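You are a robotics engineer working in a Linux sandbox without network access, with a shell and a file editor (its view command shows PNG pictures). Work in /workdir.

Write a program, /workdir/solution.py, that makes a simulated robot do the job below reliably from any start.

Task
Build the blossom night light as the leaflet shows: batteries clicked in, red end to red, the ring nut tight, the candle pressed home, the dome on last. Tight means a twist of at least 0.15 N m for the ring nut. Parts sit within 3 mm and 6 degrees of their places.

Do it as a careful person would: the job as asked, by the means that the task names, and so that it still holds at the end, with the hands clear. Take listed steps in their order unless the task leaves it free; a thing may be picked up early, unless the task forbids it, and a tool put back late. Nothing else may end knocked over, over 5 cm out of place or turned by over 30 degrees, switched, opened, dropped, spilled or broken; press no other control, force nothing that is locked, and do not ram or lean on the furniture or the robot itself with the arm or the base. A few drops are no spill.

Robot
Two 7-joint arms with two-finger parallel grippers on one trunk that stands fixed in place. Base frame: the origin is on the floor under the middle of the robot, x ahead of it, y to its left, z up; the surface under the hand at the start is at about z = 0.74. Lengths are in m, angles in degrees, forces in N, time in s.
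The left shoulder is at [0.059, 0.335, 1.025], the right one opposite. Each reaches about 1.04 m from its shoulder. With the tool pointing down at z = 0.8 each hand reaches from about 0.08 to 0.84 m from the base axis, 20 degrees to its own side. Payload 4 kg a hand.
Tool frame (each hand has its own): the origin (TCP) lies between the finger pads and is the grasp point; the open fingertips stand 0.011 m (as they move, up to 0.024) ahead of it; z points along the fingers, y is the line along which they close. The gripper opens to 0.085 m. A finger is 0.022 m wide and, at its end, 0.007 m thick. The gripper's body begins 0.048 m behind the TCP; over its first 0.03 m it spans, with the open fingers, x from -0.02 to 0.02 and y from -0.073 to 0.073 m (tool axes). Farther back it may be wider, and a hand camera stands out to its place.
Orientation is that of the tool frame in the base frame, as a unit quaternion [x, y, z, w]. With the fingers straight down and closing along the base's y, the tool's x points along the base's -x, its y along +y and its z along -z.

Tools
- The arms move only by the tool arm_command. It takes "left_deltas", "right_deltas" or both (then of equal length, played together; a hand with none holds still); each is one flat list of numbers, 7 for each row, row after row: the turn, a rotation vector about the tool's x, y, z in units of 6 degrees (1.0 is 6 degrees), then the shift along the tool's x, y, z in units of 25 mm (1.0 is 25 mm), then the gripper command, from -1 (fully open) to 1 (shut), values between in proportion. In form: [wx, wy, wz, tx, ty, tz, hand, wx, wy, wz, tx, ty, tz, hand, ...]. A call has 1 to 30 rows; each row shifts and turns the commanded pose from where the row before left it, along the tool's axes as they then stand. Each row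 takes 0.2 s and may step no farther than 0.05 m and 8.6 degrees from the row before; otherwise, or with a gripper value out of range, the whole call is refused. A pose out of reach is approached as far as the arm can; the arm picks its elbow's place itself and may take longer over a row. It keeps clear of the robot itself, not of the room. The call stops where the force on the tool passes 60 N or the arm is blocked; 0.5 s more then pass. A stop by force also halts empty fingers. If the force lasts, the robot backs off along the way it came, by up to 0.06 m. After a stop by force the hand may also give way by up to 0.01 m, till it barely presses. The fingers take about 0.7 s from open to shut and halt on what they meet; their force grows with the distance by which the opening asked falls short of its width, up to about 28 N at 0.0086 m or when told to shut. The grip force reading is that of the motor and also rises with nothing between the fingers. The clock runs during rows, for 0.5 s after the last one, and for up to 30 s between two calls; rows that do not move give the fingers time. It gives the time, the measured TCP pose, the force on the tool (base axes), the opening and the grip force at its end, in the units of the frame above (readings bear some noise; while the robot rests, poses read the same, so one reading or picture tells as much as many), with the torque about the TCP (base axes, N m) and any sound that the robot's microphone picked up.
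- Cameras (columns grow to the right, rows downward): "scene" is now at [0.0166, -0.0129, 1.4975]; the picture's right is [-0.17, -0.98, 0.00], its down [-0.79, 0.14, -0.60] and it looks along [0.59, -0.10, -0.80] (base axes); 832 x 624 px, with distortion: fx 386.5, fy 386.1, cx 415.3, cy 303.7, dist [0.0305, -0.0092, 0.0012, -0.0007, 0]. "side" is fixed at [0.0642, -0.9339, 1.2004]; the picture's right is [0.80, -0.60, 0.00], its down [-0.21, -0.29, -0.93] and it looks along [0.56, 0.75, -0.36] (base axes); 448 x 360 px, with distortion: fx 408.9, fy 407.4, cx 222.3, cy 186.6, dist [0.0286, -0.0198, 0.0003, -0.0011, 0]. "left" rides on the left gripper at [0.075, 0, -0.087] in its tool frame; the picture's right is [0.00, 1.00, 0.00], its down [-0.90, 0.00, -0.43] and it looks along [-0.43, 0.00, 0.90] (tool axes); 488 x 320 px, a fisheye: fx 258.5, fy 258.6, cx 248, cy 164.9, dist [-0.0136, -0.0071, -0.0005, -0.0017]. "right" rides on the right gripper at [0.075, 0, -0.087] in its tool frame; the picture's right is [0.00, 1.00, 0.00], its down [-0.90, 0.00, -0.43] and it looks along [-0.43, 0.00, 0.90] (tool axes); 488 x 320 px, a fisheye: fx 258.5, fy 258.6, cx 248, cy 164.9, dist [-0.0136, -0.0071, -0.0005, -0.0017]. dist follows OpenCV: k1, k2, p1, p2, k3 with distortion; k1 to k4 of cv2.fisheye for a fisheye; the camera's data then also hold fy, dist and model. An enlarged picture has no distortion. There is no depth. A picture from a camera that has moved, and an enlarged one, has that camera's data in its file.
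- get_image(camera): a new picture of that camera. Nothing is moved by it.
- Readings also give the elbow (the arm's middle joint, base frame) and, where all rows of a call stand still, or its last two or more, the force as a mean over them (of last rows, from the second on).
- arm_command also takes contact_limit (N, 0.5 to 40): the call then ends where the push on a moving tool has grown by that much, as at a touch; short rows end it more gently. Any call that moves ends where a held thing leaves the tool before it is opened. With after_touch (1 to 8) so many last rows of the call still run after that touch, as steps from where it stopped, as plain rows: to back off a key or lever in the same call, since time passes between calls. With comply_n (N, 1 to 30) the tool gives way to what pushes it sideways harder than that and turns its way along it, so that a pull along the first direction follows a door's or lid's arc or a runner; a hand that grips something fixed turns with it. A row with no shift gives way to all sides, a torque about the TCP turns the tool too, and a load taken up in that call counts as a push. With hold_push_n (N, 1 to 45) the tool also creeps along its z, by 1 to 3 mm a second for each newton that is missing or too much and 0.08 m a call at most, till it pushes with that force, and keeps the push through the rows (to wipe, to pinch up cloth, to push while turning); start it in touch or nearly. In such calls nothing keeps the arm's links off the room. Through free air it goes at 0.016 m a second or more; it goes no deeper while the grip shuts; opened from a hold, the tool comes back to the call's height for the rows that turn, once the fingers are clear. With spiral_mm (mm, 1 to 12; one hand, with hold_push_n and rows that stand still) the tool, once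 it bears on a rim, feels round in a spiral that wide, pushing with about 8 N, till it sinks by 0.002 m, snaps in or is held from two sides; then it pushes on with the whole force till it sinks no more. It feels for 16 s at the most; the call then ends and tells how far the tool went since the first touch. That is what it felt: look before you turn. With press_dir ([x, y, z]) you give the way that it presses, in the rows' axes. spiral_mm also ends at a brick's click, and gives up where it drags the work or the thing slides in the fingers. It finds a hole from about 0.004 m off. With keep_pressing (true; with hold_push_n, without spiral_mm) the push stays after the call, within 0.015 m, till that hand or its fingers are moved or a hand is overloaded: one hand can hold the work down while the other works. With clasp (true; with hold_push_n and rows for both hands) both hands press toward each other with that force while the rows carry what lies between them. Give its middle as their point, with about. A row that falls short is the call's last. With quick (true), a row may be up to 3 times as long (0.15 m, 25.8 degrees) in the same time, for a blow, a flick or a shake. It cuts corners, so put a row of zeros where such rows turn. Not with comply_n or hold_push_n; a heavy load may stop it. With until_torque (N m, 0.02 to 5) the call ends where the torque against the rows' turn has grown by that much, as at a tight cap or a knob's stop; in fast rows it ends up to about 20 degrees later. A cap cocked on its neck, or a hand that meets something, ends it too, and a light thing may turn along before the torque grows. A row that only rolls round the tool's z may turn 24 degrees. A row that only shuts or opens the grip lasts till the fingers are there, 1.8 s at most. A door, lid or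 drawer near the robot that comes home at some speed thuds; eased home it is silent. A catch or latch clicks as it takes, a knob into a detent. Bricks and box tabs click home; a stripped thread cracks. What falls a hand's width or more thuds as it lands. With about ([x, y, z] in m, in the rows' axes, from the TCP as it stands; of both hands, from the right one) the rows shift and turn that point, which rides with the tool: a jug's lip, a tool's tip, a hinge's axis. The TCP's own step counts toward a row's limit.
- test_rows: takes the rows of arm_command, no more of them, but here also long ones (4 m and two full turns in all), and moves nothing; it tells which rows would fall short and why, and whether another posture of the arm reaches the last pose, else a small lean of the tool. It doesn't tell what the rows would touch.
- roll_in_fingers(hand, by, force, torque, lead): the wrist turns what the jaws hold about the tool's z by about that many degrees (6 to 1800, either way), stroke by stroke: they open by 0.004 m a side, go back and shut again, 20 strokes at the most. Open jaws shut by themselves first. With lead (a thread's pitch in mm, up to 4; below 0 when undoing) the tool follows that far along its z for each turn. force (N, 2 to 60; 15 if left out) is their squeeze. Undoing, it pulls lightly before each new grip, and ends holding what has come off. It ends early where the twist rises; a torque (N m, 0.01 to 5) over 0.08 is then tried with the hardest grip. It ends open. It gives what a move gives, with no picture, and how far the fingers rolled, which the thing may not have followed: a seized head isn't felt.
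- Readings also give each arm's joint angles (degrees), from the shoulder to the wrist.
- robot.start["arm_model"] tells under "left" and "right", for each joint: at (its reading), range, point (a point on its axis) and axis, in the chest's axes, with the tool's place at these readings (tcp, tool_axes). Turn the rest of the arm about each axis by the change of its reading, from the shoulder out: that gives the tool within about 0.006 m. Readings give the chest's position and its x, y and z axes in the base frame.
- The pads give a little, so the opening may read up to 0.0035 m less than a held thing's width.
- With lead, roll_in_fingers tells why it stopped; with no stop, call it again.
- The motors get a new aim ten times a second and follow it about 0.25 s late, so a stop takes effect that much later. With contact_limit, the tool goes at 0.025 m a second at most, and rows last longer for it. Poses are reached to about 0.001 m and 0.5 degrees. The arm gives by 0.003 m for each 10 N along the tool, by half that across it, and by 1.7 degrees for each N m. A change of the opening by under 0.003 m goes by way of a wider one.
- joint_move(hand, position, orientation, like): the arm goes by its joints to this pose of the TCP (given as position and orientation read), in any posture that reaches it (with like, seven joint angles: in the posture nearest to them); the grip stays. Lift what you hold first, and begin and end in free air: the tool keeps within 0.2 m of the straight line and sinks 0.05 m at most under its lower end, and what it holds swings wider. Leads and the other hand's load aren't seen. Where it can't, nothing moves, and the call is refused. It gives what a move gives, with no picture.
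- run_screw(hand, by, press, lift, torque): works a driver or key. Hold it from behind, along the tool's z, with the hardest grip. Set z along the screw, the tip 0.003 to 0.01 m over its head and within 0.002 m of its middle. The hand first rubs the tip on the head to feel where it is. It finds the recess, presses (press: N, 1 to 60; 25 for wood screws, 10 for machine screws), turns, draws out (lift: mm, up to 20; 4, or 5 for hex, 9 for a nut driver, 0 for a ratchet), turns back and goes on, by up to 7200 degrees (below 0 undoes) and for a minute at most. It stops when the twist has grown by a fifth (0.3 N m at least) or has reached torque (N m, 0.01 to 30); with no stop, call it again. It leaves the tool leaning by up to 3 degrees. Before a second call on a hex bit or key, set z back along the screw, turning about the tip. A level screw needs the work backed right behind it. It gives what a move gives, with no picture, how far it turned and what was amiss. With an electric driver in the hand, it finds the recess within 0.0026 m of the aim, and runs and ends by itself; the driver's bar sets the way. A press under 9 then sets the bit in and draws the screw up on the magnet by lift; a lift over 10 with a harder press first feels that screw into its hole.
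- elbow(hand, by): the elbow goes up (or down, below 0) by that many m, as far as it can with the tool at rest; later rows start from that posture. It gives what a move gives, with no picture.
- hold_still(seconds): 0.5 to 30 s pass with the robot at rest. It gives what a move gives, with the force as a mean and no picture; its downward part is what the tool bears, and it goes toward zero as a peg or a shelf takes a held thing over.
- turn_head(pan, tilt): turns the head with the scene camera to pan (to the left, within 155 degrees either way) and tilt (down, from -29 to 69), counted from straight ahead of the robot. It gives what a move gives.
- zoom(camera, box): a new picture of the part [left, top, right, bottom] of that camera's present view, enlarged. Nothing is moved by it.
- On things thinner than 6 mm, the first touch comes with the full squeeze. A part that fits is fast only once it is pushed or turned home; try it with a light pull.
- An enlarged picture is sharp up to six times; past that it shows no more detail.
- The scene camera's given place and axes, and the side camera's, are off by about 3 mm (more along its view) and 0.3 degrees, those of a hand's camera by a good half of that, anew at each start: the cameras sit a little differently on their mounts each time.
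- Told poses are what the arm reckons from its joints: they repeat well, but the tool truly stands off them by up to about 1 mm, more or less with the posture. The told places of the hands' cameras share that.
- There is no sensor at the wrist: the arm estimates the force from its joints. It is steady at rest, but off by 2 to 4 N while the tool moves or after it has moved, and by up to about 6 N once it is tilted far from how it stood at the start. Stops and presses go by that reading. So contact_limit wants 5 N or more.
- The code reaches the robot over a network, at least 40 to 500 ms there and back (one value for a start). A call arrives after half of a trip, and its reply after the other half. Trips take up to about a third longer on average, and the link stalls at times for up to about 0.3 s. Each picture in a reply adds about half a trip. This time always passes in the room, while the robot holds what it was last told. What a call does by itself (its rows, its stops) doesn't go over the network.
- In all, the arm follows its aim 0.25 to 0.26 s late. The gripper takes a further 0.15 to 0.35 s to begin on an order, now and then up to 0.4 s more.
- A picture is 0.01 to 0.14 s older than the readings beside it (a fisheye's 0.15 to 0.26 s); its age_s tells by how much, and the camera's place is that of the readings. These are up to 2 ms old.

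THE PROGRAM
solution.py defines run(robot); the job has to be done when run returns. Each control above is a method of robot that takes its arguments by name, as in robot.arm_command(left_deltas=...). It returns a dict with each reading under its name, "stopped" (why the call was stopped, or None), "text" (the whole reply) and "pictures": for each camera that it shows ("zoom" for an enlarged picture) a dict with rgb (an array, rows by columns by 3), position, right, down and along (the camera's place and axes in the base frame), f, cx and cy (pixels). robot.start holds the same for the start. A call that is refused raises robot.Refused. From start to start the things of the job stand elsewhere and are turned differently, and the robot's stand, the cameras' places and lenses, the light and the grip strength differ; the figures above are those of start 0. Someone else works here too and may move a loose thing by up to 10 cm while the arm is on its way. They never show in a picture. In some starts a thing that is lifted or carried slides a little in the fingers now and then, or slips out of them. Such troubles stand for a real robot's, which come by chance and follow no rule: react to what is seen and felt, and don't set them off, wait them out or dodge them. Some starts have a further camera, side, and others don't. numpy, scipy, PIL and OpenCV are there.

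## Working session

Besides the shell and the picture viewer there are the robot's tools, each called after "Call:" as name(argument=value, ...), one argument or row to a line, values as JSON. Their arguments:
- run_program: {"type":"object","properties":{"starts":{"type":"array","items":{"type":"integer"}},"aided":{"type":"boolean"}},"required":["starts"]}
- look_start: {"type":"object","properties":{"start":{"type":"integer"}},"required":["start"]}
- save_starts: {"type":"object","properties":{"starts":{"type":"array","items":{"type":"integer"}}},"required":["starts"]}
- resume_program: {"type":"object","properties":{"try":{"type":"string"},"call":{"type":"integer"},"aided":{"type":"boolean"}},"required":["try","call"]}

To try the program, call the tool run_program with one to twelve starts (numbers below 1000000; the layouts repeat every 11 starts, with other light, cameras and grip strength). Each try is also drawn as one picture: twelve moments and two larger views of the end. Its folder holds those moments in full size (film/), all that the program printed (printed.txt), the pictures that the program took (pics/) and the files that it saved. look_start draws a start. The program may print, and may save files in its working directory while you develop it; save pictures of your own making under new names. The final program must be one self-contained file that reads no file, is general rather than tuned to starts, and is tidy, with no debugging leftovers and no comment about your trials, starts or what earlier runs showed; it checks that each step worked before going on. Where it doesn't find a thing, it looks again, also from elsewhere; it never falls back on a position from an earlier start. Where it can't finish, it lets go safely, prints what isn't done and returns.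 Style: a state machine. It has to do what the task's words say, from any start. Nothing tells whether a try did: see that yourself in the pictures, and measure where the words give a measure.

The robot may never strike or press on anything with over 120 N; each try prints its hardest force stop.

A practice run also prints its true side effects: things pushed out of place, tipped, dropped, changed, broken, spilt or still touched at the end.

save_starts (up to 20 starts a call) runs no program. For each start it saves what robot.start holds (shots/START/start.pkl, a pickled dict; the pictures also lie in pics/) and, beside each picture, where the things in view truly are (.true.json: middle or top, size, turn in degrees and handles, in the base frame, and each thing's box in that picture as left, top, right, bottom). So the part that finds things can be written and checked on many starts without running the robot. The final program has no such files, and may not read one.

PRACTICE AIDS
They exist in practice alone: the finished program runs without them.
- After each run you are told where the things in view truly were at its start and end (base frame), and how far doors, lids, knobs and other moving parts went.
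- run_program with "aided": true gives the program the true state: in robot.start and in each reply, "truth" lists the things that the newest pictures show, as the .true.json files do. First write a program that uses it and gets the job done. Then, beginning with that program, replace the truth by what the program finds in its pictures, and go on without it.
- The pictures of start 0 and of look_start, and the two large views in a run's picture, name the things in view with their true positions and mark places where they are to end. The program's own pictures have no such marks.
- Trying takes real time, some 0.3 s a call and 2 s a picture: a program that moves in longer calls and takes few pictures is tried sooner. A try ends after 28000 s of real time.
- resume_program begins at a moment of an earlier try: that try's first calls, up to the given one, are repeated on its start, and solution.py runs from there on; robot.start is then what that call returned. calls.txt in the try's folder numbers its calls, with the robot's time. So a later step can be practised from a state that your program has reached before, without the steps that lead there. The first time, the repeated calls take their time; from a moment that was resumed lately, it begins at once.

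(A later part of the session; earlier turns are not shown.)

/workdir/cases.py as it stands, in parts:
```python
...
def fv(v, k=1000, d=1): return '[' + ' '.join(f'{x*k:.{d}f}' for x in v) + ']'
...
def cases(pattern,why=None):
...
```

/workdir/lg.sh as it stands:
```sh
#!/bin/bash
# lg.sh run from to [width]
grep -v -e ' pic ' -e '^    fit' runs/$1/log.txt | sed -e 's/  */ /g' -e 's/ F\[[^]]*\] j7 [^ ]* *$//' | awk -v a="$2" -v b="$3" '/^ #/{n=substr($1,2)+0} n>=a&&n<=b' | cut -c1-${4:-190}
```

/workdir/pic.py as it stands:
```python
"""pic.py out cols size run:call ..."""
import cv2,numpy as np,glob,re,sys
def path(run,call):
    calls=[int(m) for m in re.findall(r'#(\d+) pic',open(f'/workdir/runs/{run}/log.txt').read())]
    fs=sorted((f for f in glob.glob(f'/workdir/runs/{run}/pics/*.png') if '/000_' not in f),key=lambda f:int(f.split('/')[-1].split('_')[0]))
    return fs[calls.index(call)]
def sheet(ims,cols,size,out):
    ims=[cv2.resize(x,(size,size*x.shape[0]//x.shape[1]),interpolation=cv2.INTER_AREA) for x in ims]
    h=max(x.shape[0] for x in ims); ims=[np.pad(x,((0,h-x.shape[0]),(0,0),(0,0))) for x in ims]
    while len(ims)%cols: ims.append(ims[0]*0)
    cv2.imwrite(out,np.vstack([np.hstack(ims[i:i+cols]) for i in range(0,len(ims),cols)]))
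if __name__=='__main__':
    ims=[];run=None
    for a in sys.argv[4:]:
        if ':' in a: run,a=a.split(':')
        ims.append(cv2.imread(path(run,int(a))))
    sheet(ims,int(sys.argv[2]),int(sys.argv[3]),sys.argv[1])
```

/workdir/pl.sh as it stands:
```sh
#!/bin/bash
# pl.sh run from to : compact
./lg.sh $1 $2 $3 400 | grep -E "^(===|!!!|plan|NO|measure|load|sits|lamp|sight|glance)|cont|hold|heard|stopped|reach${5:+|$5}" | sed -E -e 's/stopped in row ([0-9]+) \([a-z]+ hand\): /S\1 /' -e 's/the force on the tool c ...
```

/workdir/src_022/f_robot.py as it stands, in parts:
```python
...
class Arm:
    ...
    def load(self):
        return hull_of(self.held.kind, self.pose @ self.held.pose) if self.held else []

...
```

```bash
cd /workdir; cat t_show.py; cat cases.py
```

```text
from cases import *
"""t_show.py out cols size run:call ... : draws true base + held part"""
ims=[];run=None;allc={}
for a in sys.argv[4:]:
    if ':' in a: run,a=a.split(':')
    if run not in allc: allc[run]={c.call:c for c in cases(run)}
    c=allc[run][int(a)]; v=c.view; im=bgr(v)
    if os.environ.get('D'):
        b=c.bench()
        draw(im,v,v.hidden,(255,0,0))
        if 'deck' in b.fitted: draw(im,v,pieces_of('deck marks',b.lamp+Z*RIM_TOP))
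        else: draw(im,v,pieces_of('base',b.lamp))
    ims.append(label(im,c.tag))
sheet(ims,int(sys.argv[2]),int(sys.argv[3]),sys.argv[1])
import pickle,build,sys,time,glob,os
exec(build.source())
from pic import path,sheet
np.set_printoptions(precision=2,suppress=True,linewidth=160)
NAME = {'pink': 'blossom pick', 'yellow': 'blossom pick', 'leaf': 'leaf pick', 'battery': 'battery', 'nut': 'ring nut', 'candle': 'electric candle', 'deck': 'deck', 'dome': 'dome', 'base': 'lamp base'}
MID = {'pink': 25.5, 'yellow': 25.5, 'leaf': 22, 'battery': 0, 'nut': 5.5, 'candle': 42.5, 'deck': 11, 'dome': 77.5, 'base': 32}
def fv(v, k=1000, d=1): return '[' + ' '.join(f'{x*k:.{d}f}' for x in v) + ']'
class Case:
    def __init__(s,run,d): s.__dict__.update(d); s.run=run; s.d=d; s.tool=Pose(*d['tool']); s.lamp=d['lamp'] and Pose(*d['lamp'])
    @property
    def view(s):
        rgb=cv2.imread(path(s.run,s.call))[:,:,::-1]
        v=View(np.maximum(rgb,1).astype(np.float32)/255/s.balance,Pose(*s.pose),s.f,s.c)
        v.hidden=[s.tool(p) for p in finger_pieces(s.opening+(2*MM if s.held else 0))] if s.cam!='scene' else s.hidden
        return v
    def true(s,kind,near=None):
        ts=[t for t in s.truth if t['name']==NAME[kind]]
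        if not ts: return None
        return min(ts,key=lambda t:norm(np.array(t['centre'])-(s.point if near is None else near)))
    def truepose(s,kind,near=None):
        t=s.true(kind,near)
        if t is None: return None
        c=np.array(t['centre'])
        if kind=='battery': return Pose(c,turn(Z,t['yaw']+90+180*(t['tilt']>90))@turn(Y,90))
        return upright(c-Z*MID[kind]*MM,t['yaw'])
    def bench(s):
        b=Bench.__new__(Job); b.dome_taken=False; b.lamp=s.lamp; b.boards={k:Pose(*p) for k,p in s.boards.items()}
        b.fitted={k:Thing(t[0],Pose(*t[1])) for k,t in s.fitted.items()}; b.loose=[Thing(k,Pose(*p)) for k,p in s.loose]; return b
    @property
    def tag(s): return f'{s.run[1:3]}s{s.run[9:]}#{s.call}'
def cases(pattern,why=None):
    out=[]
    for r in sorted(glob.glob('/workdir/runs/'+pattern)):
        if not os.path.exists(r+'/cases.pkl'): continue
        f=open(r+'/cases.pkl','rb')
        while True:
            try: d=pickle.load(f)
            except Exception: break
            c=Case(os.path.basename(r),d)
            if why is None or why in c.why: out.append(c)
    return out
def bgr(view,gain=None):
    g=gain or 0.9/np.percentile(view.rgb.max(2),98)
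    return np.ascontiguousarray((np.clip(view.rgb*g,0,1)**.8*255).astype(np.uint8)[:,:,::-1])
def draw(im,view,pieces,col=(0,255,255)):
    for p in pieces: cv2.polylines(im,[cv2.convexHull((view.project(p)*16).round().astype(np.int32))],True,col,1,cv2.LINE_AA,4)
    return im
def label(im,t): cv2.putText(im,t,(3,14),0,.5,(255,255,255),1,cv2.LINE_AA); return im
```

```bash
cd /workdir; grep -n "measure 0s nut\|measure .s nut" -B6 runs/023_start58/log.txt | grep pic | head; grep -n "measure .s nut" -B6 runs/023_start55/log.txt | grep pic | head; sed -n 1,90p src/b_shapes.py
```

```text
311-  #146 pic left
313-  #148 pic left
337-  #163 pic right
339-  #165 pic right
380-  #182 pic right
382-  #184 pic right
330-  #145 pic left
332-  #147 pic left
356-  #162 pic right
358-  #164 pic right
399-  #181 pic right
401-  #183 pic right
# ------------------------------------------------------------------------------------------------------ shapes
# Each thing is drawn as coloured convex pieces in its own frame: the origin under its foot and z along its axis.
# A battery's z runs from its middle to its red end. The base's y points at its red plates.

RIM_TOP = 30 * MM
POST_TOP = 64 * MM
DECK_TOP = 10 * MM
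RACK_TOP = 18 * MM
REST_TOP = 6 * MM
PICK_DEPTH = 10 * MM
SOCKET_FLOOR = 8 * MM
DOME_RIM = 80 * MM
KEY = vec(0, -30, 0) * MM
SWITCH = vec(0, -88, 0) * MM
HOLDERS = [vec(x, 0, 21) * MM for x in (-36, 36)]
LEAF_HOLES = [toward(a) * 54 * MM + Z * DECK_TOP for a in (0, 90, 180, 270)]
BLOSSOM_HOLES = [toward(a) * 50.5 * MM + Z * DECK_TOP for a in (45, 135, 225, 315)]
DECK_HOLES = LEAF_HOLES + BLOSSOM_HOLES
DECK_PATTERN = ['leaf'] * 4 + ['pink', 'yellow', 'pink', 'yellow']
RACK_HOLES = [vec(x, y, 0) * MM + Z * RACK_TOP for x in (-96, -32, 32, 96) for y in (-34, 34)]
HOLES = {'deck': np.array(DECK_HOLES), 'rack': np.array(RACK_HOLES)}


def lathe(*profile, at=(0, 0), sides=20):
    """Points of a round body from (height, radius) pairs in mm."""
    ring = [toward(a) for a in np.arange(sides) * 360 / sides]
    return np.array([d * r + vec(*at, h) for h, r in profile for d in ring]) * MM


def block(xs, ys, zs):
    return np.array(list(itertools.product(xs, ys, zs)), float) * MM


def tube(colour, inner, outer, low, high, sides=12):
    angles = np.arange(sides + 1) * 360 / sides
    return [(colour, np.array([toward(a) * r + Z * h for a in pair for r in (inner, outer) for h in (low, high)]) * MM)
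            for pair in zip(angles, angles[1:])]


def blade(angle, *profile):
    """Points of one leaf from (height, radius, half width) triples in mm."""
    return np.array([turn(Z, angle) @ vec(r, s * w, h) for h, r, w in profile for s in (-1, 1)]) * MM


def pits(holes):
    return [('pit', lathe((0, 2.9), sides=12) + hole) for hole in holes]


def stem(length):
    return [('green', lathe((0, 1.3), (1.5, 2.4), (length, 2.4), sides=8)),
            ('green', lathe((10.5, 5.4), (12.5, 5.4), (15, 2.4), sides=12))]


def blossom(colour):
    return stem(33) + [('green', lathe((32, 2.4), (38.5, 5.5), sides=8)),
                       (colour, lathe((40, 6), (43, 14), (45.3, 17.7), (48, 20.3))),
                       (colour, lathe((44, 10), (50.5, 14.5)))]


OUTER_LEAF = (23.2, 1.1, 1.1), (28, 4.5, 4.5), (32.5, 8, 6.7), (33.7, 11, 0), (36.3, 12, 5), (40.7, 16.5, 0)
INNER_LEAF = (23, 1, 1.5), (29.3, 2.6, 4.7), (34.4, 4.3, 6.1), (35.8, 9.4, 0), (39.6, 7.6, 4.3), (44, 10.4, 0)
DECK_MARKS = pits(DECK_HOLES) + [('gold', lathe((10, 5.5), at=(0, -30), sides=12))]
KNOB = [('walnut', lathe((131, 8), (139, 13), (150, 13), (155, 10)))]
SHAPES = {
    'pink': blossom('pink'),
    'yellow': blossom('gold'),
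    'leaf': stem(25) + [('green', blade(a, *OUTER_LEAF)) for a in (0, 120, 240)]
    + [('green', blade(a, *INNER_LEAF)) for a in (60, 180, 300)],
    'battery': [('dark', lathe((-25.3, 7.2), (8.7, 7.2), sides=12)), ('red', lathe((8.7, 7.2), (23.6, 7.2), sides=12))],
    'nut': tube('brass', 9.7, 16, 0, 11),
    'candle': [('cream', lathe((12, 10.5), (62, 10.5))), ('flame', lathe((63, 1.5), (69, 3.4), (76, 2.8), (85, 0.3)))],
    'deck': [('lime', lathe((0, 75), (10, 75), sides=48))],
    'deck marks': DECK_MARKS,
    'rack marks': pits(RACK_HOLES),
    'base': [('wood', lathe((0, 90), (30, 90), sides=48))],
    'base marks': [('red', block((x - 10, x + 10), (25.7, 28.1), (16, 26.3))) for x in (-36, 36)]
    + [('slate', block((x - 10, x + 10), (-26, 25), (14,))) for x in (-36, 36)],
    'lamp': [('wood', lathe((0, 90), (30, 90), sides=48)), ('lime', lathe((30, 75), (40, 75), sides=48))],
    'lamp marks': [(colour, points + Z * RIM_TOP) for colour, points in DECK_MARKS],
    'post': [('gold', lathe((14, 10), (64, 10))), ('gold', lathe((14, 4), (43, 4), at=(0, -30)))],
    'knob': KNOB,
    'dome': KNOB + tube('gold', 78, 81, 0, 4, sides=24),
    'rack': [('pine', block((-118, 118), (-56, 56), (0, 18)))],
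    'rest': [('pine', block((-115, 115), (-37.5, 37.5), (0, 6)))],
    'leaflet': [('paper', vec([0, 210, 5], [0, -210, 5], [185, -210, 265], [185, 210, 265]) * MM)],
}
BLOSSOMS = ('pink', 'yellow')
PICKS = ('leaf', *BLOSSOMS)
```

```bash
cd /workdir; OMP_NUM_THREADS=1 python3 t_show.py v/nut1.png 3 488 023_start58:163 165 146 182 184 188; ls runs/023_start58 | head
```

```text
calls.txt
cases.pkl
film
film.png
log.txt
pics
printed.txt
solution.py
```

View /workdir/v/nut1.png

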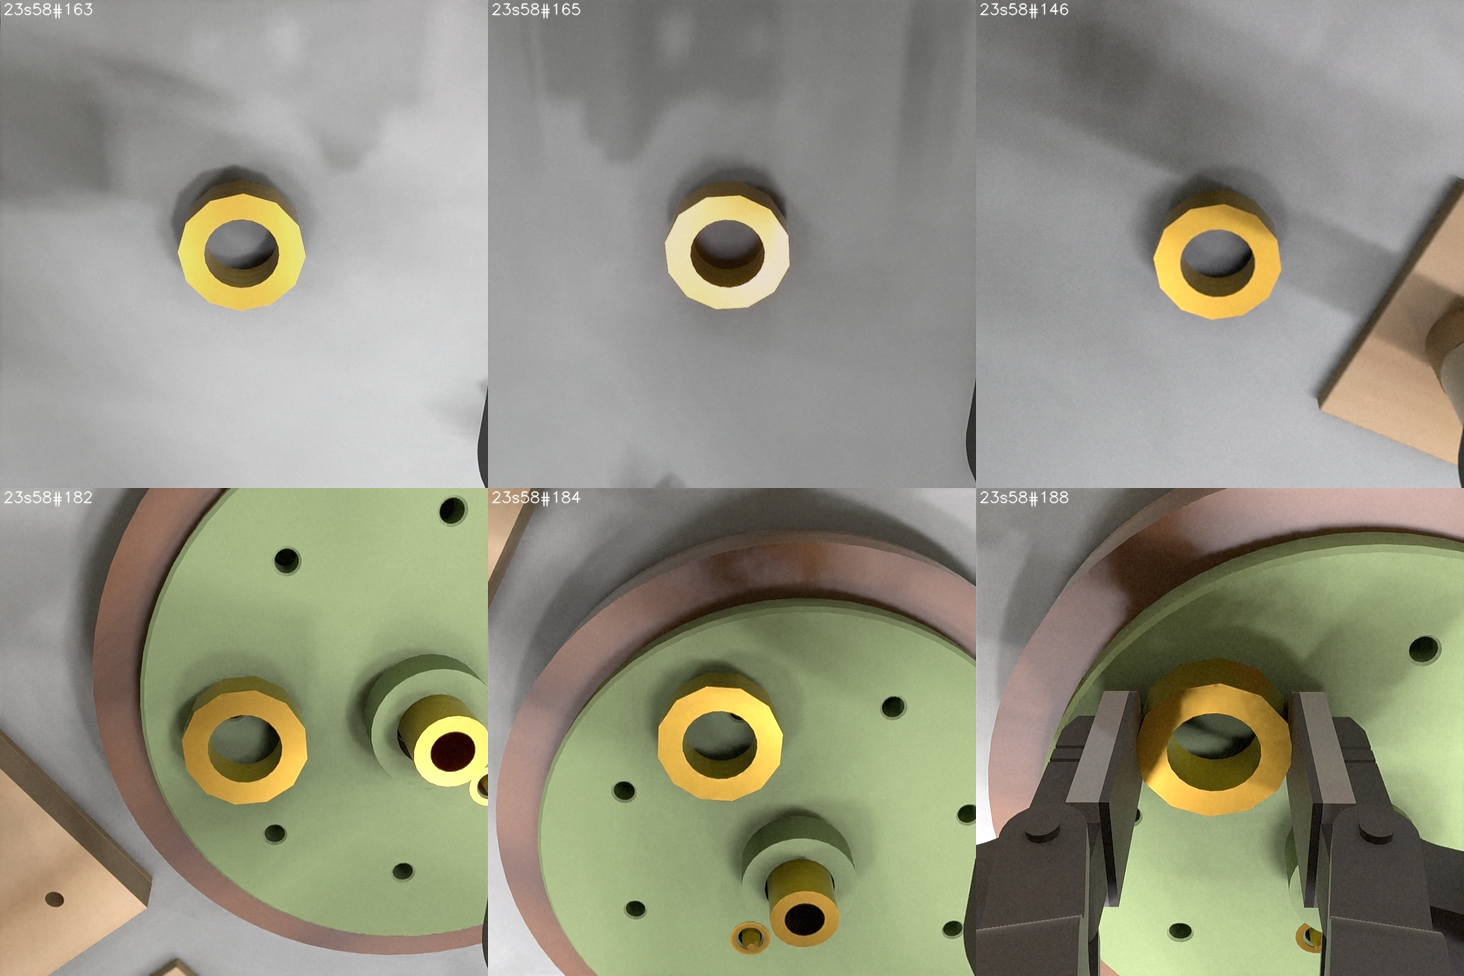

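```bash
cd /workdir; for s in 56 57; do echo == $s; grep -n 'INJECT\|===\|!!!' runs/023_start$s/log.txt | cut -c1-110 | tail -22; done; n=$(grep -n "no way there" runs/023_start57/log.txt | head -1 | cut -d: -f1); sed -n "$((n-42)),$((n+22))p" runs/023_start57/log.txt | grep -v ' pic \|^    fit' | cut -c1-200
```

```text
== 56
1066:=== fit_blossom at 858s call 520
1100:INJECT nudge pink
1102:!!! Hitch('forced nudge')
1103:=== recover at 901s call 543
1117:=== fit_blossom at 914s call 551
1152:!!! Hitch('no pink is to be seen')
1153:=== recover at 964s call 580
1166:=== fit_blossom at 968s call 587
1201:!!! Hitch('no pink is to be seen')
1202:=== recover at 1022s call 616
1215:=== fit_blossom at 1026s call 623
1249:!!! Hitch('no pink is to be seen')
1250:=== recover at 1078s call 651
1263:=== fit_blossom at 1082s call 658
1297:!!! Hitch('no pink is to be seen')
1298:=== recover at 1138s call 686
1311:=== fit_blossom at 1142s call 693
1346:!!! Hitch('no pink is to be seen')
1347:=== recover at 1194s call 722
1360:=== fit_blossom at 1197s call 729
1396:!!! Hitch('no pink is to be seen')
1397:=== finish at 1254s call 759
== 57
666:=== recover at 489s call 316
684:=== fit_blossom at 493s call 324
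722:=== fit_blossom at 532s call 342
767:=== fit_blossom at 575s call 367
777:INJECT nudge pink
785:!!! Hitch('forced nudge')
786:=== recover at 610s call 379
804:=== fit_blossom at 621s call 389
821:INJECT blossom row 9 of 9
823:!!! Hitch('the pink left the fingers')
824:=== recover at 650s call 399
841:=== fit_blossom at 659s call 408
863:!!! Refused('it found no way there; nothing moved')
908:=== recover at 709s call 422
909:!!! Refused('it found no way there; nothing moved')
950:=== recover at 709s call 422
951:!!! Refused('it found no way there; nothing moved')
992:=== recover at 709s call 422
993:!!! Refused('it found no way there; nothing moved')
1034:=== recover at 709s call 422
1035:!!! Refused('it found no way there; nothing moved')
1076:=== finish at 709s call 422
INJECT blossom row 9 of 9
  #399 650s r13 [370.2 9.9 801.1] f-0 l0 op52.8 F[0 0 1] j7 68,41,-21/-74  
!!! Hitch('the pink left the fingers')
=== recover at 650s call 399
  #400 652s r5 [370.2 10.2 861.7] f-0 l0 op52.8 F[0 -0 1] j7 70,35,-25/-70  
  #401 657s r20 [434.6 -669.1 950.6] f-40 l0 op52.8 F[0 1 1] j7 -12,38,28/-14  
  #402 659s r1 [428.5 -670.7 949.4] f-40 l0 op52.8 F[0 1 1] j7 -12,38,29/-14  
survey 3s boards {'rack': ('[650.5 44.6 740.0]', 90.0), 'rest': ('[514.9 43.7 740.0]', 90.1), 'leaflet': ('[762.0 -178.3 740.0]', -1.2)} 
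   dome [720.6 -510.3 817.5] y0.0 t0.0 h0 ERR [1.6 -1.3 0.5] true y-80 t0 s1.00 
   pink [436.3 -1.0 751.4] y144.9 t70.0 h145 ERR [0.3 -1.0 0.4] true y55 t70 s0.92 
   yellow [568.4 36.7 751.4] y156.2 t70.0 h156 ERR [4.4 -1.3 -1.6] true y-167 t63 s0.87 
   battery [419.6 110.6 747.2] y-112.6 t90.0 h-113 ERR [-0.4 -0.4 0.2] true y-24 t126 s0.80 
   battery [426.0 -214.8 747.2] y127.9 t90.0 h128 ERR [1.0 -0.8 0.2] true y38 t0 s0.76 
   base [577.0 -207.6 772.0] y-110.8 t0.0 h0 ERR [2.0 -1.6 0.0] true y-111 t0 s1.00
=== fit_blossom at 659s call 408
plan pink [456 -15 743] t70 left c16.1 w40 take f-35 l32 -> rack  f90 l38 3s
  #409 671s l22 [402.7 22.9 825.2] f-108 l32 op84.8 F[2 1 0] j7 64,31,35/-59  
  #411 674s l10 [401.8 22.6 1020.5] f-108 l32 op84.8 F[-1 2 1] j7 43,4,50/18  
  #412 678s l0 [429.6 670.3 1050.4] f40 l0 op84.8 F[1 0 2] j7 -37,27,6/-11 handleft posi[0.43, 0.67, 1.05] orie[0.9396926207859084, 0.3420201433256687, 0.0, 0.0] like[-40, 25, 0, 85, 0, 70, 0] 
  #413 684s l25 [400.4 22.4 824.9] f-35 l32 op84.8 F[0 0 2] j7 78,36,-65/-128  
measure 0s pink [435.2 0.1 751.4] y144.9 t70.0 h145 ERR [-0.8 0.1 0.4] true y55 t70
plan pink [455 -14 743] t70 left c17.1 w40 take f-35 l32 -> rack  f90 l38 2s
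  #415 690s l10 [400.5 23.1 1020.5] f-35 l32 op54.0 F[1 2 1] j7 8,6,-27/-51  
  #416 693s l0 [429.2 670.7 1049.9] f40 l0 op54.0 F[2 -1 1] j7 -38,27,6/-11 handleft posi[0.43, 0.67, 1.05] orie[0.9396926207859084, 0.3420201433256687, 0.0, 0.0] like[-40, 25, 0, 85, 0, 70, 0] 
  #417 699s l25 [412.1 14.5 805.1] f-35 l32 op54.0 F[1 -0 2] j7 78,42,-66/-132  
  #418 702s l2 [411.9 16.5 768.2] f-35 l32 op54.0 F[0 -2 2] j7 79,50,-65/-142 cont8 
  #419 703s l1 [412.0 16.2 768.0] f-35 l32 op40.4 F[0 0 1] j7 79,50,-65/-142  
load True pink [435.4 -1.1 751.4] y144.7 t70.0 h144 ERR [-0.6 0.9 -0.6] true y56 t69 in [15.9 0.8 29.5] [-35.3 -1.3] TRUEin [17.1 1.2 29.5]
  #421 705s l5 [411.4 16.6 813.5] f-35 l32 op40.4 F[1 -1 1] j7 78,40,-68/-130  
  #422 709s l11 [410.8 16.5 1019.9] f-35 l32 op40.4 F[2 0 -1] j7 116,19,-150/-51  
!!! Refused('it found no way there; nothing moved')
Traceback (most recent call last):
  File "solution.py", line 2423, in g
    try: return f(self)
                ~^^^^^^
  File "solution.py", line 2289, in fit_blossom
    return State.BLOSSOMS if self.fit_pick(('leaf',)) or self.fit_pick(BLOSSOMS) else State.INSPECT
                                                         ~~~~~~~~~~~~~^^^^^^^^^^
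  File "solution.py", line 2277, in fit_pick
    plan = self.bring(places)
  File "solution.py", line 1942, in bring
    self.rest_at_stop(self.plan)
    ~~~~~~~~~~~~~~~~~^^^^^^^^^^^
  File "solution.py", line 2089, in rest_at_stop
    part = self.plant(plan)
  File "solution.py", line 2115, in plant
    tool = self.approach(plan, 0.04) if since == 'carried' else None
           ~~~~~~~~~~~~~^^^^^^^^^^^^
  File "solution.py", line 2040, in approach
    self.go(arm, self.put_pose(plan) + Z * height)
    ~~~~~~~^^^^^^^^^^^^^^^^^^^^^^^^^^^^^^^^^^^^^^^
  File "solution.py", line 1467, in go
    self.park(arm)
```

```bash
cd /workdir; cat > t_j.py <<'EOF'
from cases import *
for c in cases(sys.argv[1]):
    if int(sys.argv[2])<=c.call<=int(sys.argv[3]) and c.cam!='scene':
        print(c.call,c.cam,c.arms[c.cam+'_joint angles'],c.arms[c.cam+'_elbow'],fv(c.tool.p),c.tool.axis)
EOF
OMP_NUM_THREADS=1 python3 t_j.py 023_start57 380 425; cat > t_j2.py <<'EOF'
from cases import *
import collections
n=0;w=[]
for c in cases('02[23]_*'):
    if c.cam!='scene':
        j=c.arms[c.cam+'_joint angles']; w.append(j[5])
        if j[5]<15: print(c.tag,c.cam,j,fv(c.tool.p,d=0),c.tool.axis,c.why[-2:])
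print(len(w),np.percentile(w,[0,1,5,50,95,100]))
EOF
OMP_NUM_THREADS=1 python3 t_j2.py; python3 - <<'EOF'
import pickle
s=pickle.load(open('/workdir/shots/0/start.pkl','rb'))
for k,v in s['arm_model']['left'].items(): print(k,v)
EOF
```

```text
391 right [11.5, 27.0, -13.2, 120.6, 11.1, 33.5, 63.8] [0.247, -0.2979, 1.4001] [391.0 -199.5 829.1] [ 0. -0. -1.]
393 right [39.8, 27.1, 25.0, 121.3, -19.7, 35.5, 25.4] [0.2129, -0.2102, 1.398] [391.9 -199.3 830.9] [-0.  0. -1.]
397 right [34.9, 35.2, 18.4, 123.9, -25.5, 24.6, 29.4] [0.264, -0.1951, 1.3671] [391.0 -199.9 770.7] [-0. -0. -1.]
410 left [64.3, 31.3, 24.9, 134.6, 23.0, -16.9, 34.8] [0.1609, 0.1341, 1.3831] [402.7 22.9 825.2] [ 0.44 -0.3  -0.85]
414 left [77.6, 35.7, 44.4, 135.0, 50.9, -24.2, -64.7] [0.1199, 0.0881, 1.3642] [400.4 22.4 824.9] [ 0.43 -0.31 -0.85]
420 left [78.8, 50.2, 48.1, 134.0, 44.9, -36.8, -65.2] [0.1312, 0.0112, 1.29] [412.0 16.2 768.0] [ 0.43 -0.3  -0.85]
22s44#383 left [98.0, 39.6, 40.8, 121.1, 18.4, 14.3, -84.9] [354 -20 826] [ 0.53 -0.   -0.85] ['measure', 'two_views']
22s44#387 left [94.1, 48.3, 38.1, 121.7, 25.2, 4.8, -93.9] [366 -20 769] [ 0.53 -0.01 -0.85] ['g', 'watch_load']
22s46#460 left [12.9, 54.5, -33.6, 90.7, 28.3, -5.4, 24.4] [614 -161 869] [ 0.38 -0.69 -0.62] ['g', 'watch_lamp']
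22s46#461 left [12.9, 54.5, -33.6, 90.7, 28.3, -5.4, 24.4] [614 -161 869] [ 0.38 -0.69 -0.62] ['g', 'watch_load']
22s46#464 left [14.2, 58.3, -30.7, 91.1, 28.5, -10.0, 25.4] [615 -159 827] [ 0.38 -0.69 -0.62] ['g', 'watch_load']
22s46#467 left [12.3, 53.7, -34.3, 90.6, 28.3, -4.2, 24.2] [615 -159 878] [ 0.38 -0.69 -0.62] ['g', 'watch_lamp']
22s47#423 left [80.7, 36.7, 29.6, 121.2, 48.4, 12.9, 4.8] [410 10 825] [ 0.53  0.   -0.85] ['measure', 'two_views']
22s49#297 left [85.3, 46.9, 29.8, 118.4, 54.8, 9.8, -120.8] [391 -20 768] [ 0.53  0.01 -0.85] ['g', 'watch_load']
23s56#332 left [90.8, 49.9, 37.7, 115.7, 7.5, 6.5, -73.0] [393 -48 768] [ 0.53 -0.03 -0.85] ['g', 'watch_load']
23s56#510 left [91.6, 50.6, 38.3, 113.9, 5.2, 9.3, -73.1] [393 -51 768] [ 0.53 -0.   -0.85] ['g', 'watch_load']
23s57#410 left [64.3, 31.3, 24.9, 134.6, 23.0, -16.9, 34.8] [403 23 825] [ 0.44 -0.3  -0.85] ['measure', 'two_views']
23s57#414 left [77.6, 35.7, 44.4, 135.0, 50.9, -24.2, -64.7] [400 22 825] [ 0.43 -0.31 -0.85] ['measure', 'two_views']
23s57#420 left [78.8, 50.2, 48.1, 134.0, 44.9, -36.8, -65.2] [412 16 768] [ 0.43 -0.3  -0.85] ['g', 'watch_load']
23s59#283 left [43.4, 63.6, 21.2, 67.7, 146.5, -96.8, -17.8] [355 9 798] [-0.7   0.06 -0.71] ['g', 'watch_load']
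23s59#299 right [86.0, 41.1, 23.0, 122.4, 34.7, 13.6, -106.3] [312 9 768] [ 0.4  -0.02 -0.92] ['g', 'watch_load']
23s59#389 right [88.2, 40.6, 25.5, 126.3, 43.5, 8.4, -110.1] [306 3 768] [ 0.41  0.02 -0.91] ['g', 'watch_load']
23s59#1034 right [71.9, 48.1, 73.6, 132.7, 61.9, -43.0, 94.8] [538 -160 870] [ 0.63  0.15 -0.76] ['g', 'watch_lamp']
23s59#1035 right [71.9, 48.1, 73.6, 132.7, 61.9, -43.0, 94.8] [538 -160 870] [ 0.63  0.15 -0.76] ['g', 'watch_load']
23s59#1038 right [69.3, 55.1, 70.2, 134.0, 53.6, -48.2, 99.4] [537 -161 831] [ 0.63  0.14 -0.76] ['g', 'watch_load']
23s59#1041 right [72.0, 44.5, 73.0, 132.2, 64.6, -40.1, 95.0] [536 -160 881] [ 0.63  0.15 -0.76] ['g', 'watch_lamp']
23s60#303 left [88.0, 47.9, 33.9, 118.6, 41.6, 7.4, -108.5] [391 -21 768] [ 0.53  0.01 -0.85] ['g', 'watch_load']
23s60#473 right [86.7, 46.5, 27.6, 117.3, 54.2, 11.9, -121.0] [374 40 768] [ 0.53  0.01 -0.85] ['g', 'watch_load']
23s60#582 right [83.9, 34.8, 29.1, 125.7, 59.3, 13.4, -118.4] [382 -21 826] [ 0.53  0.   -0.85] ['measure', 'two_views']
23s60#586 right [94.4, 51.5, 51.8, 130.1, 54.8, -14.6, -111.6] [394 -28 773] [ 0.53  0.06 -0.85] ['g', 'watch_load']
3222 [-96.8   20.53  40.6   71.9   94.29 107.3 ]
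at [-9.77, 22.74, -33.2, 84.72, 12.59, 76.24, 155.6]
range [[-175.0, 175.0], [-126.0, 126.0], [-175.0, 175.0], [2.0, 145.0], [-175.0, 175.0], [-117.0, 117.0], [-175.0, 175.0]]
point [[0.06, 0.33, -0.1284], [0.0591, 0.3353, 0.0], [0.1382, 0.3554, 0.194], [0.216, 0.3634, 0.3894], [0.3982, 0.274, 0.3413], [0.4919, 0.2314, 0.3162], [0.4919, 0.2312, 0.1487]]
axis [[0.0, 0.0, -1.0], [-0.1698, 0.9855, 0.0], [0.381, 0.0656, 0.9223], [0.3557, 0.9103, -0.2117], [0.8849, -0.4009, -0.2372], [0.4127, 0.9109, 0.0001], [0.0006, -0.0002, -1.0]]
slides [False, False, False, False, False, False, False]
tcp [0.492, 0.2312, 0.0067]
tool_axes [[-1.0, -0.0005, -0.0006], [-0.0005, 1.0, -0.0002], [0.0006, -0.0002, -1.0]]
```

```bash
cd /workdir; ./pl.sh 023_start56 455 556 170 'survey|^ (pink|yellow|leaf|base)|INJECT|nudged' | tail -60
```

```text
 #456 729s l2 [823.6 228.2 805.3] f136 l17 op54.0 F[-0 -2 1] cont8 
load t1.8 ERR [0.5 -0.9 -0.5] t0 in [5.8 0.5 39.1] [-16.8 0.4] TRUEin [6.6 0.8 38.4]
lamp 583.9 -45.8 y-12.8 E[-0.1 -1.8] y-11 t0
load t0.3 ERR [-0.2 -0.9 -0.0] t2 in [5.7 0.5 39.0] [-16.6 0.2] TRUEin [6.6 0.7 38.8]
 #463 739s l2 [625.2 -12.8 848.8] f97 l17 op39.5 F[1 -1 1] cont10 
 #464 742s l11 [625.5 -13.0 839.4] f97 l17 op39.5 F[2 -3 2] cont5 S8 touch
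 #465 743s l5 [625.8 -13.1 834.5] f96 l17 op39.5 F[-0 -3 4] cont6 
load t1.4 ERR [0.7 -1.1 -0.7] t2 in [5.5 0.9 39.3] [-16.1 -0.9] TRUEin [6.5 0.4 38.3]
lamp 584.3 -45.6 y-12.1 E[0.3 -1.6] y-11 t0
sits True pink [626.6 -18.2 795.5] y-37.1 t0.0 h0 ERR [-1.4 -0.2 -0.5] true y129 t0
=== fit_blossom at 747s call 469
measure 0s yellow [763.6 64.4 751.4] y-104.3 t70.0 h-104 ERR [-0.4 0.4 0.4] true y31 t70
INJECT nudge yellow
 #475 763s l3 [756.9 97.8 773.8] f-14 l25 op0.0 F[-0 -2 2] cont6 
 #476 769s l8 [720.6 -40.7 775.8] f-14 l25 op0.0 F[-2 -3 1] cont8 
nudged True
!!! Hitch('forced nudge')
=== recover at 772s call 478
survey 3s boards {'rack': ('[650.4 195.3 740.0]', 90.1), 'rest': ('[515.3 194.8 740.0]', 90.1), 'leaflet': ('[771.2 -47.8 740.0]', -0.0)} 
 yellow [746.9 -17.2 751.4] y-61.0 t70.0 h-61 ERR [-0.1 -1.2 0.4] true y79 t70 s0.59 
 base [585.0 -44.8 772.0] y-13.8 t0.0 h0 ERR [1.0 -0.8 0.0] true y-11 t0 s1.00
=== fit_blossom at 781s call 487
plan yellow [735 4 743] t70 left c8.7 w12 take f-61 l8 -> room f180 l8 4s
measure 0s yellow [746.6 -16.3 751.4] y-56.1 t70.0 h-56 ERR [-0.4 -0.3 0.4] true y79 t70
plan yellow [733 4 743] t70 left c8.6 w12 take f-56 l8 -> room f180 l8 4s
 #493 806s l2 [738.6 -3.6 767.2] f-56 l8 op22.4 F[3 -5 2] cont8 
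load t70.3 ERR [-0.6 0.0 0.3] t71 in [12.4 0.2 17.2] [56.1 0.3] TRUEin [12.7 -0.3 17.6]
load t70.7 ERR [1.0 -0.1 -0.7] t71 in [11.2 0.4 18.4] [56.1 0.3] TRUEin [12.3 0.5 17.8]
 #499 817s l2 [435.1 -50.0 775.4] f180 l8 op11.8 F[0 -2 1] cont10 
 #500 818s l3 [436.2 -50.1 767.3] f-180 l8 op11.8 F[3 -1 2] cont6 
plan yellow [446 -50 742] t70 left c11.4 w40 take f0 l32 -> lamp ('pick', 7) f-138 l38 4s
measure 0s yellow [420.4 -50.4 751.4] y179.7 t70.0 h180 ERR [-0.6 -0.4 0.4] true y-44 t70
plan yellow [444 -51 743] t70 left c12.1 w40 take f-0 l32 -> lamp ('pick', 7) f-138 l38 3s
 #508 839s l2 [392.9 -51.1 768.1] f-1 l32 op54.3 F[-2 -4 2] cont8 
load t70.2 ERR [-1.7 -0.5 -0.5] t69 in [14.5 0.6 28.6] [-35.4 -0.8] TRUEin [16.3 0.1 29.1]
lamp 583.7 -44.9 y-12.8 E[-0.3 -0.9] y-11 t0
load t3.1 ERR [-0.4 -0.3 -0.3] t1 in [16.4 0.5 29.2] [-37.7 -0.9] TRUEin [15.8 0.5 29.3]
 #515 852s l2 [605.4 -92.8 841.1] f-136 l41 op40.3 F[-2 -3 4] cont10 
 #516 854s l10 [605.4 -93.5 828.2] f-136 l41 op40.3 F[-4 -2 6] cont5 
load t1.1 ERR [0.2 0.1 0.3] t4 in [16.1 0.5 28.3] [-38.7 -1.1] TRUEin [16.5 0.6 28.4]
lamp 583.8 -44.7 y-11.2 E[-0.2 -0.7] y-11 t0
sits True yellow [611.8 -86.7 795.5] y44.9 t0.0 h0 ERR [0.8 1.3 -0.5] true y-150 t0
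=== fit_blossom at 858s call 520
survey 3s boards {'rack': ('[650.3 195.3 740.0]', 90.1), 'rest': ('[515.2 194.8 740.0]', 90.1), 'leaflet': ('[771.2 -48.3 740.0]', -0.1)} 
 base [585.2 -44.9 772.0] y-14.6 t0.0 h0 ERR [1.2 -0.9 0.0] true y-11 t0 s1.00
measure 1s pink [533.3 -42.9 793.9] y-15.2 t78.7 h10 ERR [1.3 0.1 2.9] true y59 t70
INJECT nudge pink
nudged False
!!! Hitch('forced nudge')
=== recover at 901s call 543
survey 3s boards {'rack': ('[650.3 195.3 740.0]', 90.1), 'rest': ('[515.3 194.8 740.0]', 90.1), 'leaflet': ('[771.1 -48.0 740.0]', -0.0)} 
 base [585.1 -44.9 772.0] y-14.1 t0.0 h0 ERR [1.1 -0.9 0.0] true y-11 t0 s1.00
=== fit_blossom at 914s call 551
survey 3s boards {'rack': ('[650.5 195.3 740.0]', 90.1), 'rest': ('[515.2 194.9 740.0]', 90.1), 'leaflet': ('[771.2 -48.4 740.0]', -0.1)} 
 base [585.3 -44.8 772.0] y-14.1 t0.0 h0 ERR [1.3 -0.8 0.0] true y-11 t0 s1.00
```

```bash
cd /workdir; ./lg.sh 023_start56 520 582 120 | grep -v '^survey\|base' | head -50; grep -n ' pic ' runs/023_start56/log.txt | awk '{n=substr($2,2)+0} n>=520 && n<=580 {printf "%s %s; ", $2, $4}'; sed -n 1,330p src/d_find.py | grep -n "^def " 
```

```text
 #521 864s l23 [431.5 670.9 947.7] f40 l0 op47.5
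 #522 865s l1 [430.8 669.3 951.1] f40 l0 op47.5
 dome [693.9 -363.5 817.5] y0.0 t0.0 h0 ERR [-0.1 -0.5 0.5] true y-84 t0 s1.00 
 battery [404.9 69.8 747.2] y-53.3 t90.0 h-53 ERR [-1.1 -0.2 0.2] true y-144 t0 s0.88 
 battery [378.1 282.9 747.2] y83.0 t90.0 h83 ERR [-0.9 -0.1 0.2] true y-5 t0 s0.84 
 #529 874s r18 [583.5 -46.0 1010.1] f29 l0 op51.3
 #531 876s r7 [701.1 -351.1 1010.0] f-1 l0 op51.3
 #533 879s r6 [681.3 -104.9 1010.5] f20 l0 op51.3
 #535 884s r17 [430.7 -669.9 948.3] f-40 l0 op51.3
 #536 888s l17 [700.6 150.5 1010.9] f-16 l0 op47.5
 #538 893s l17 [431.3 670.2 946.5] f40 l1 op47.5
 #539 894s l1 [430.3 670.1 950.3] f40 l0 op47.5
 #540 899s r18 [524.7 -72.5 897.5] f100 l0 op85.1
 #542 901s r7 [526.9 -71.9 870.7] f30 l0 op85.1
measure 1s pink [533.3 -42.9 793.9] y-15.2 t78.7 h10 ERR [1.3 0.1 2.9] true y59 t70
INJECT nudge pink
nudged False
!!! Hitch('forced nudge')
=== recover at 901s call 543
 #544 910s r6 [526.6 -72.4 931.0] f30 l0 op85.1
 #545 914s r15 [427.8 -669.2 949.9] f-40 l0 op85.1
 dome [693.5 -362.9 817.5] y0.0 t0.0 h0 ERR [-0.5 0.1 0.5] true y-84 t0 s1.00 
 battery [404.8 69.8 747.2] y-53.5 t90.0 h-53 ERR [-1.2 -0.2 0.2] true y-144 t0 s0.89 
 battery [378.1 283.0 747.2] y83.1 t90.0 h83 ERR [-0.9 0.0 0.2] true y-5 t0 s0.84 
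=== fit_blossom at 914s call 551
 dome [693.9 -363.5 817.5] y0.0 t0.0 h0 ERR [-0.1 -0.5 0.5] true y-84 t0 s1.00 
 battery [404.9 69.8 747.2] y-53.1 t90.0 h-53 ERR [-1.1 -0.2 0.2] true y-144 t0 s0.88 
 battery [378.2 282.9 747.2] y83.1 t90.0 h83 ERR [-0.8 -0.1 0.2] true y-5 t0 s0.84 
 #558 927s r18 [584.3 -42.9 1004.1] f29 l1 op85.1
 #559 928s r1 [585.5 -45.8 1010.8] f29 l0 op85.1
 #561 931s r9 [700.2 -350.6 1010.0] f-1 l0 op85.1
 #563 933s r6 [681.0 -106.9 1008.7] f20 l0 op85.1
 #565 938s r17 [429.8 -669.8 950.6] f-40 l0 op85.1
 #566 942s l17 [700.7 150.3 1011.3] f-16 l0 op47.5
 #568 944s l7 [700.7 350.8 1009.7] f1 l0 op47.5
 #570 948s l13 [428.2 668.7 950.0] f40 l0 op47.5
 #571 951s r11 [399.7 -349.2 1010.6] f-2 l0 op85.1
 #573 954s r8 [402.2 -100.4 1011.2] f35 l0 op85.1
 #574 954s r1 [400.0 -100.5 1010.8] f35 l0 op85.1
 #576 959s r16 [431.9 -669.9 949.2] f-40 l0 op85.1
 #577 962s l15 [398.9 149.2 1010.0] f-29 l0 op47.5
 #579 964s l5 [400.1 351.0 1009.1] f3 l0 op47.5
!!! Hitch('no pink is to be seen')
=== recover at 964s call 580
 #581 968s l11 [430.1 669.8 950.1] f40 l0 op47.5
 dome [694.1 -363.4 817.5] y0.0 t0.0 h0 ERR [0.1 -0.4 0.5] true y-84 t0 s1.00 
 battery [404.8 69.8 747.2] y-52.9 t90.0 h-53 ERR [-1.2 -0.2 0.2] true y-144 t0 s0.88 
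 battery [378.2 282.9 747.2] y82.8 t90.0 h83 ERR [-0.8 -0.1 0.2] true y-5 t0 s0.84 
=== fit_blossom at 968s call 587
 dome [693.5 -363.4 817.5] y0.0 t0.0 h0 ERR [-0.5 -0.4 0.5] true y-84 t0 s1.00 
#520 left; #523 scene; #524 scene; #525 scene; #526 scene; #527 scene; #528 scene; #530 right; #532 right; #534 right; #537 left; #541 right; #543 right; #546 scene; #547 scene; #548 scene; #549 scene; #550 scene; #551 scene; #552 scene; #553 scene; #554 scene; #555 scene; #556 scene; #557 scene; #560 right; #562 right; #564 right; #567 left; #569 left; #572 right; #575 right; #578 left; #580 left; 44:def support_height(point, fixtures):
56:def guesses(kind, view, pixel, fixtures):
83:def resting_freedoms(kind, pose):
89:def identify(kind, views, overhead, pixel, fixtures, others=()):
106:def lacks_stem(thing, view):
111:def find_loose(view, fixtures, table, known, missing):
132:def measure_loose(thing, views, fixtures, built):
155:def settled(thing):
161:def is_free_standing(thing, fixtures):
170:def table_grid(step):
175:def table_area(view):
184:def find_leaflet(view, table):
196:def find_boards(view, table):
213:def find_ring(view, colour, table, inner, outer, height):
222:def find_deck(view, table):
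227:def propped_on(base, deck, eye):
236:def locate(kind, views, pose, spread, hidden=(), propped=False):
252:def measure_deck(views, pose, hidden):
259:def hole_pixels(view, holes):
275:def find_dome(view, table, lamp=None):
295:def measure_dome(views, pose):
307:def find_dome_rim(view, middle):
```

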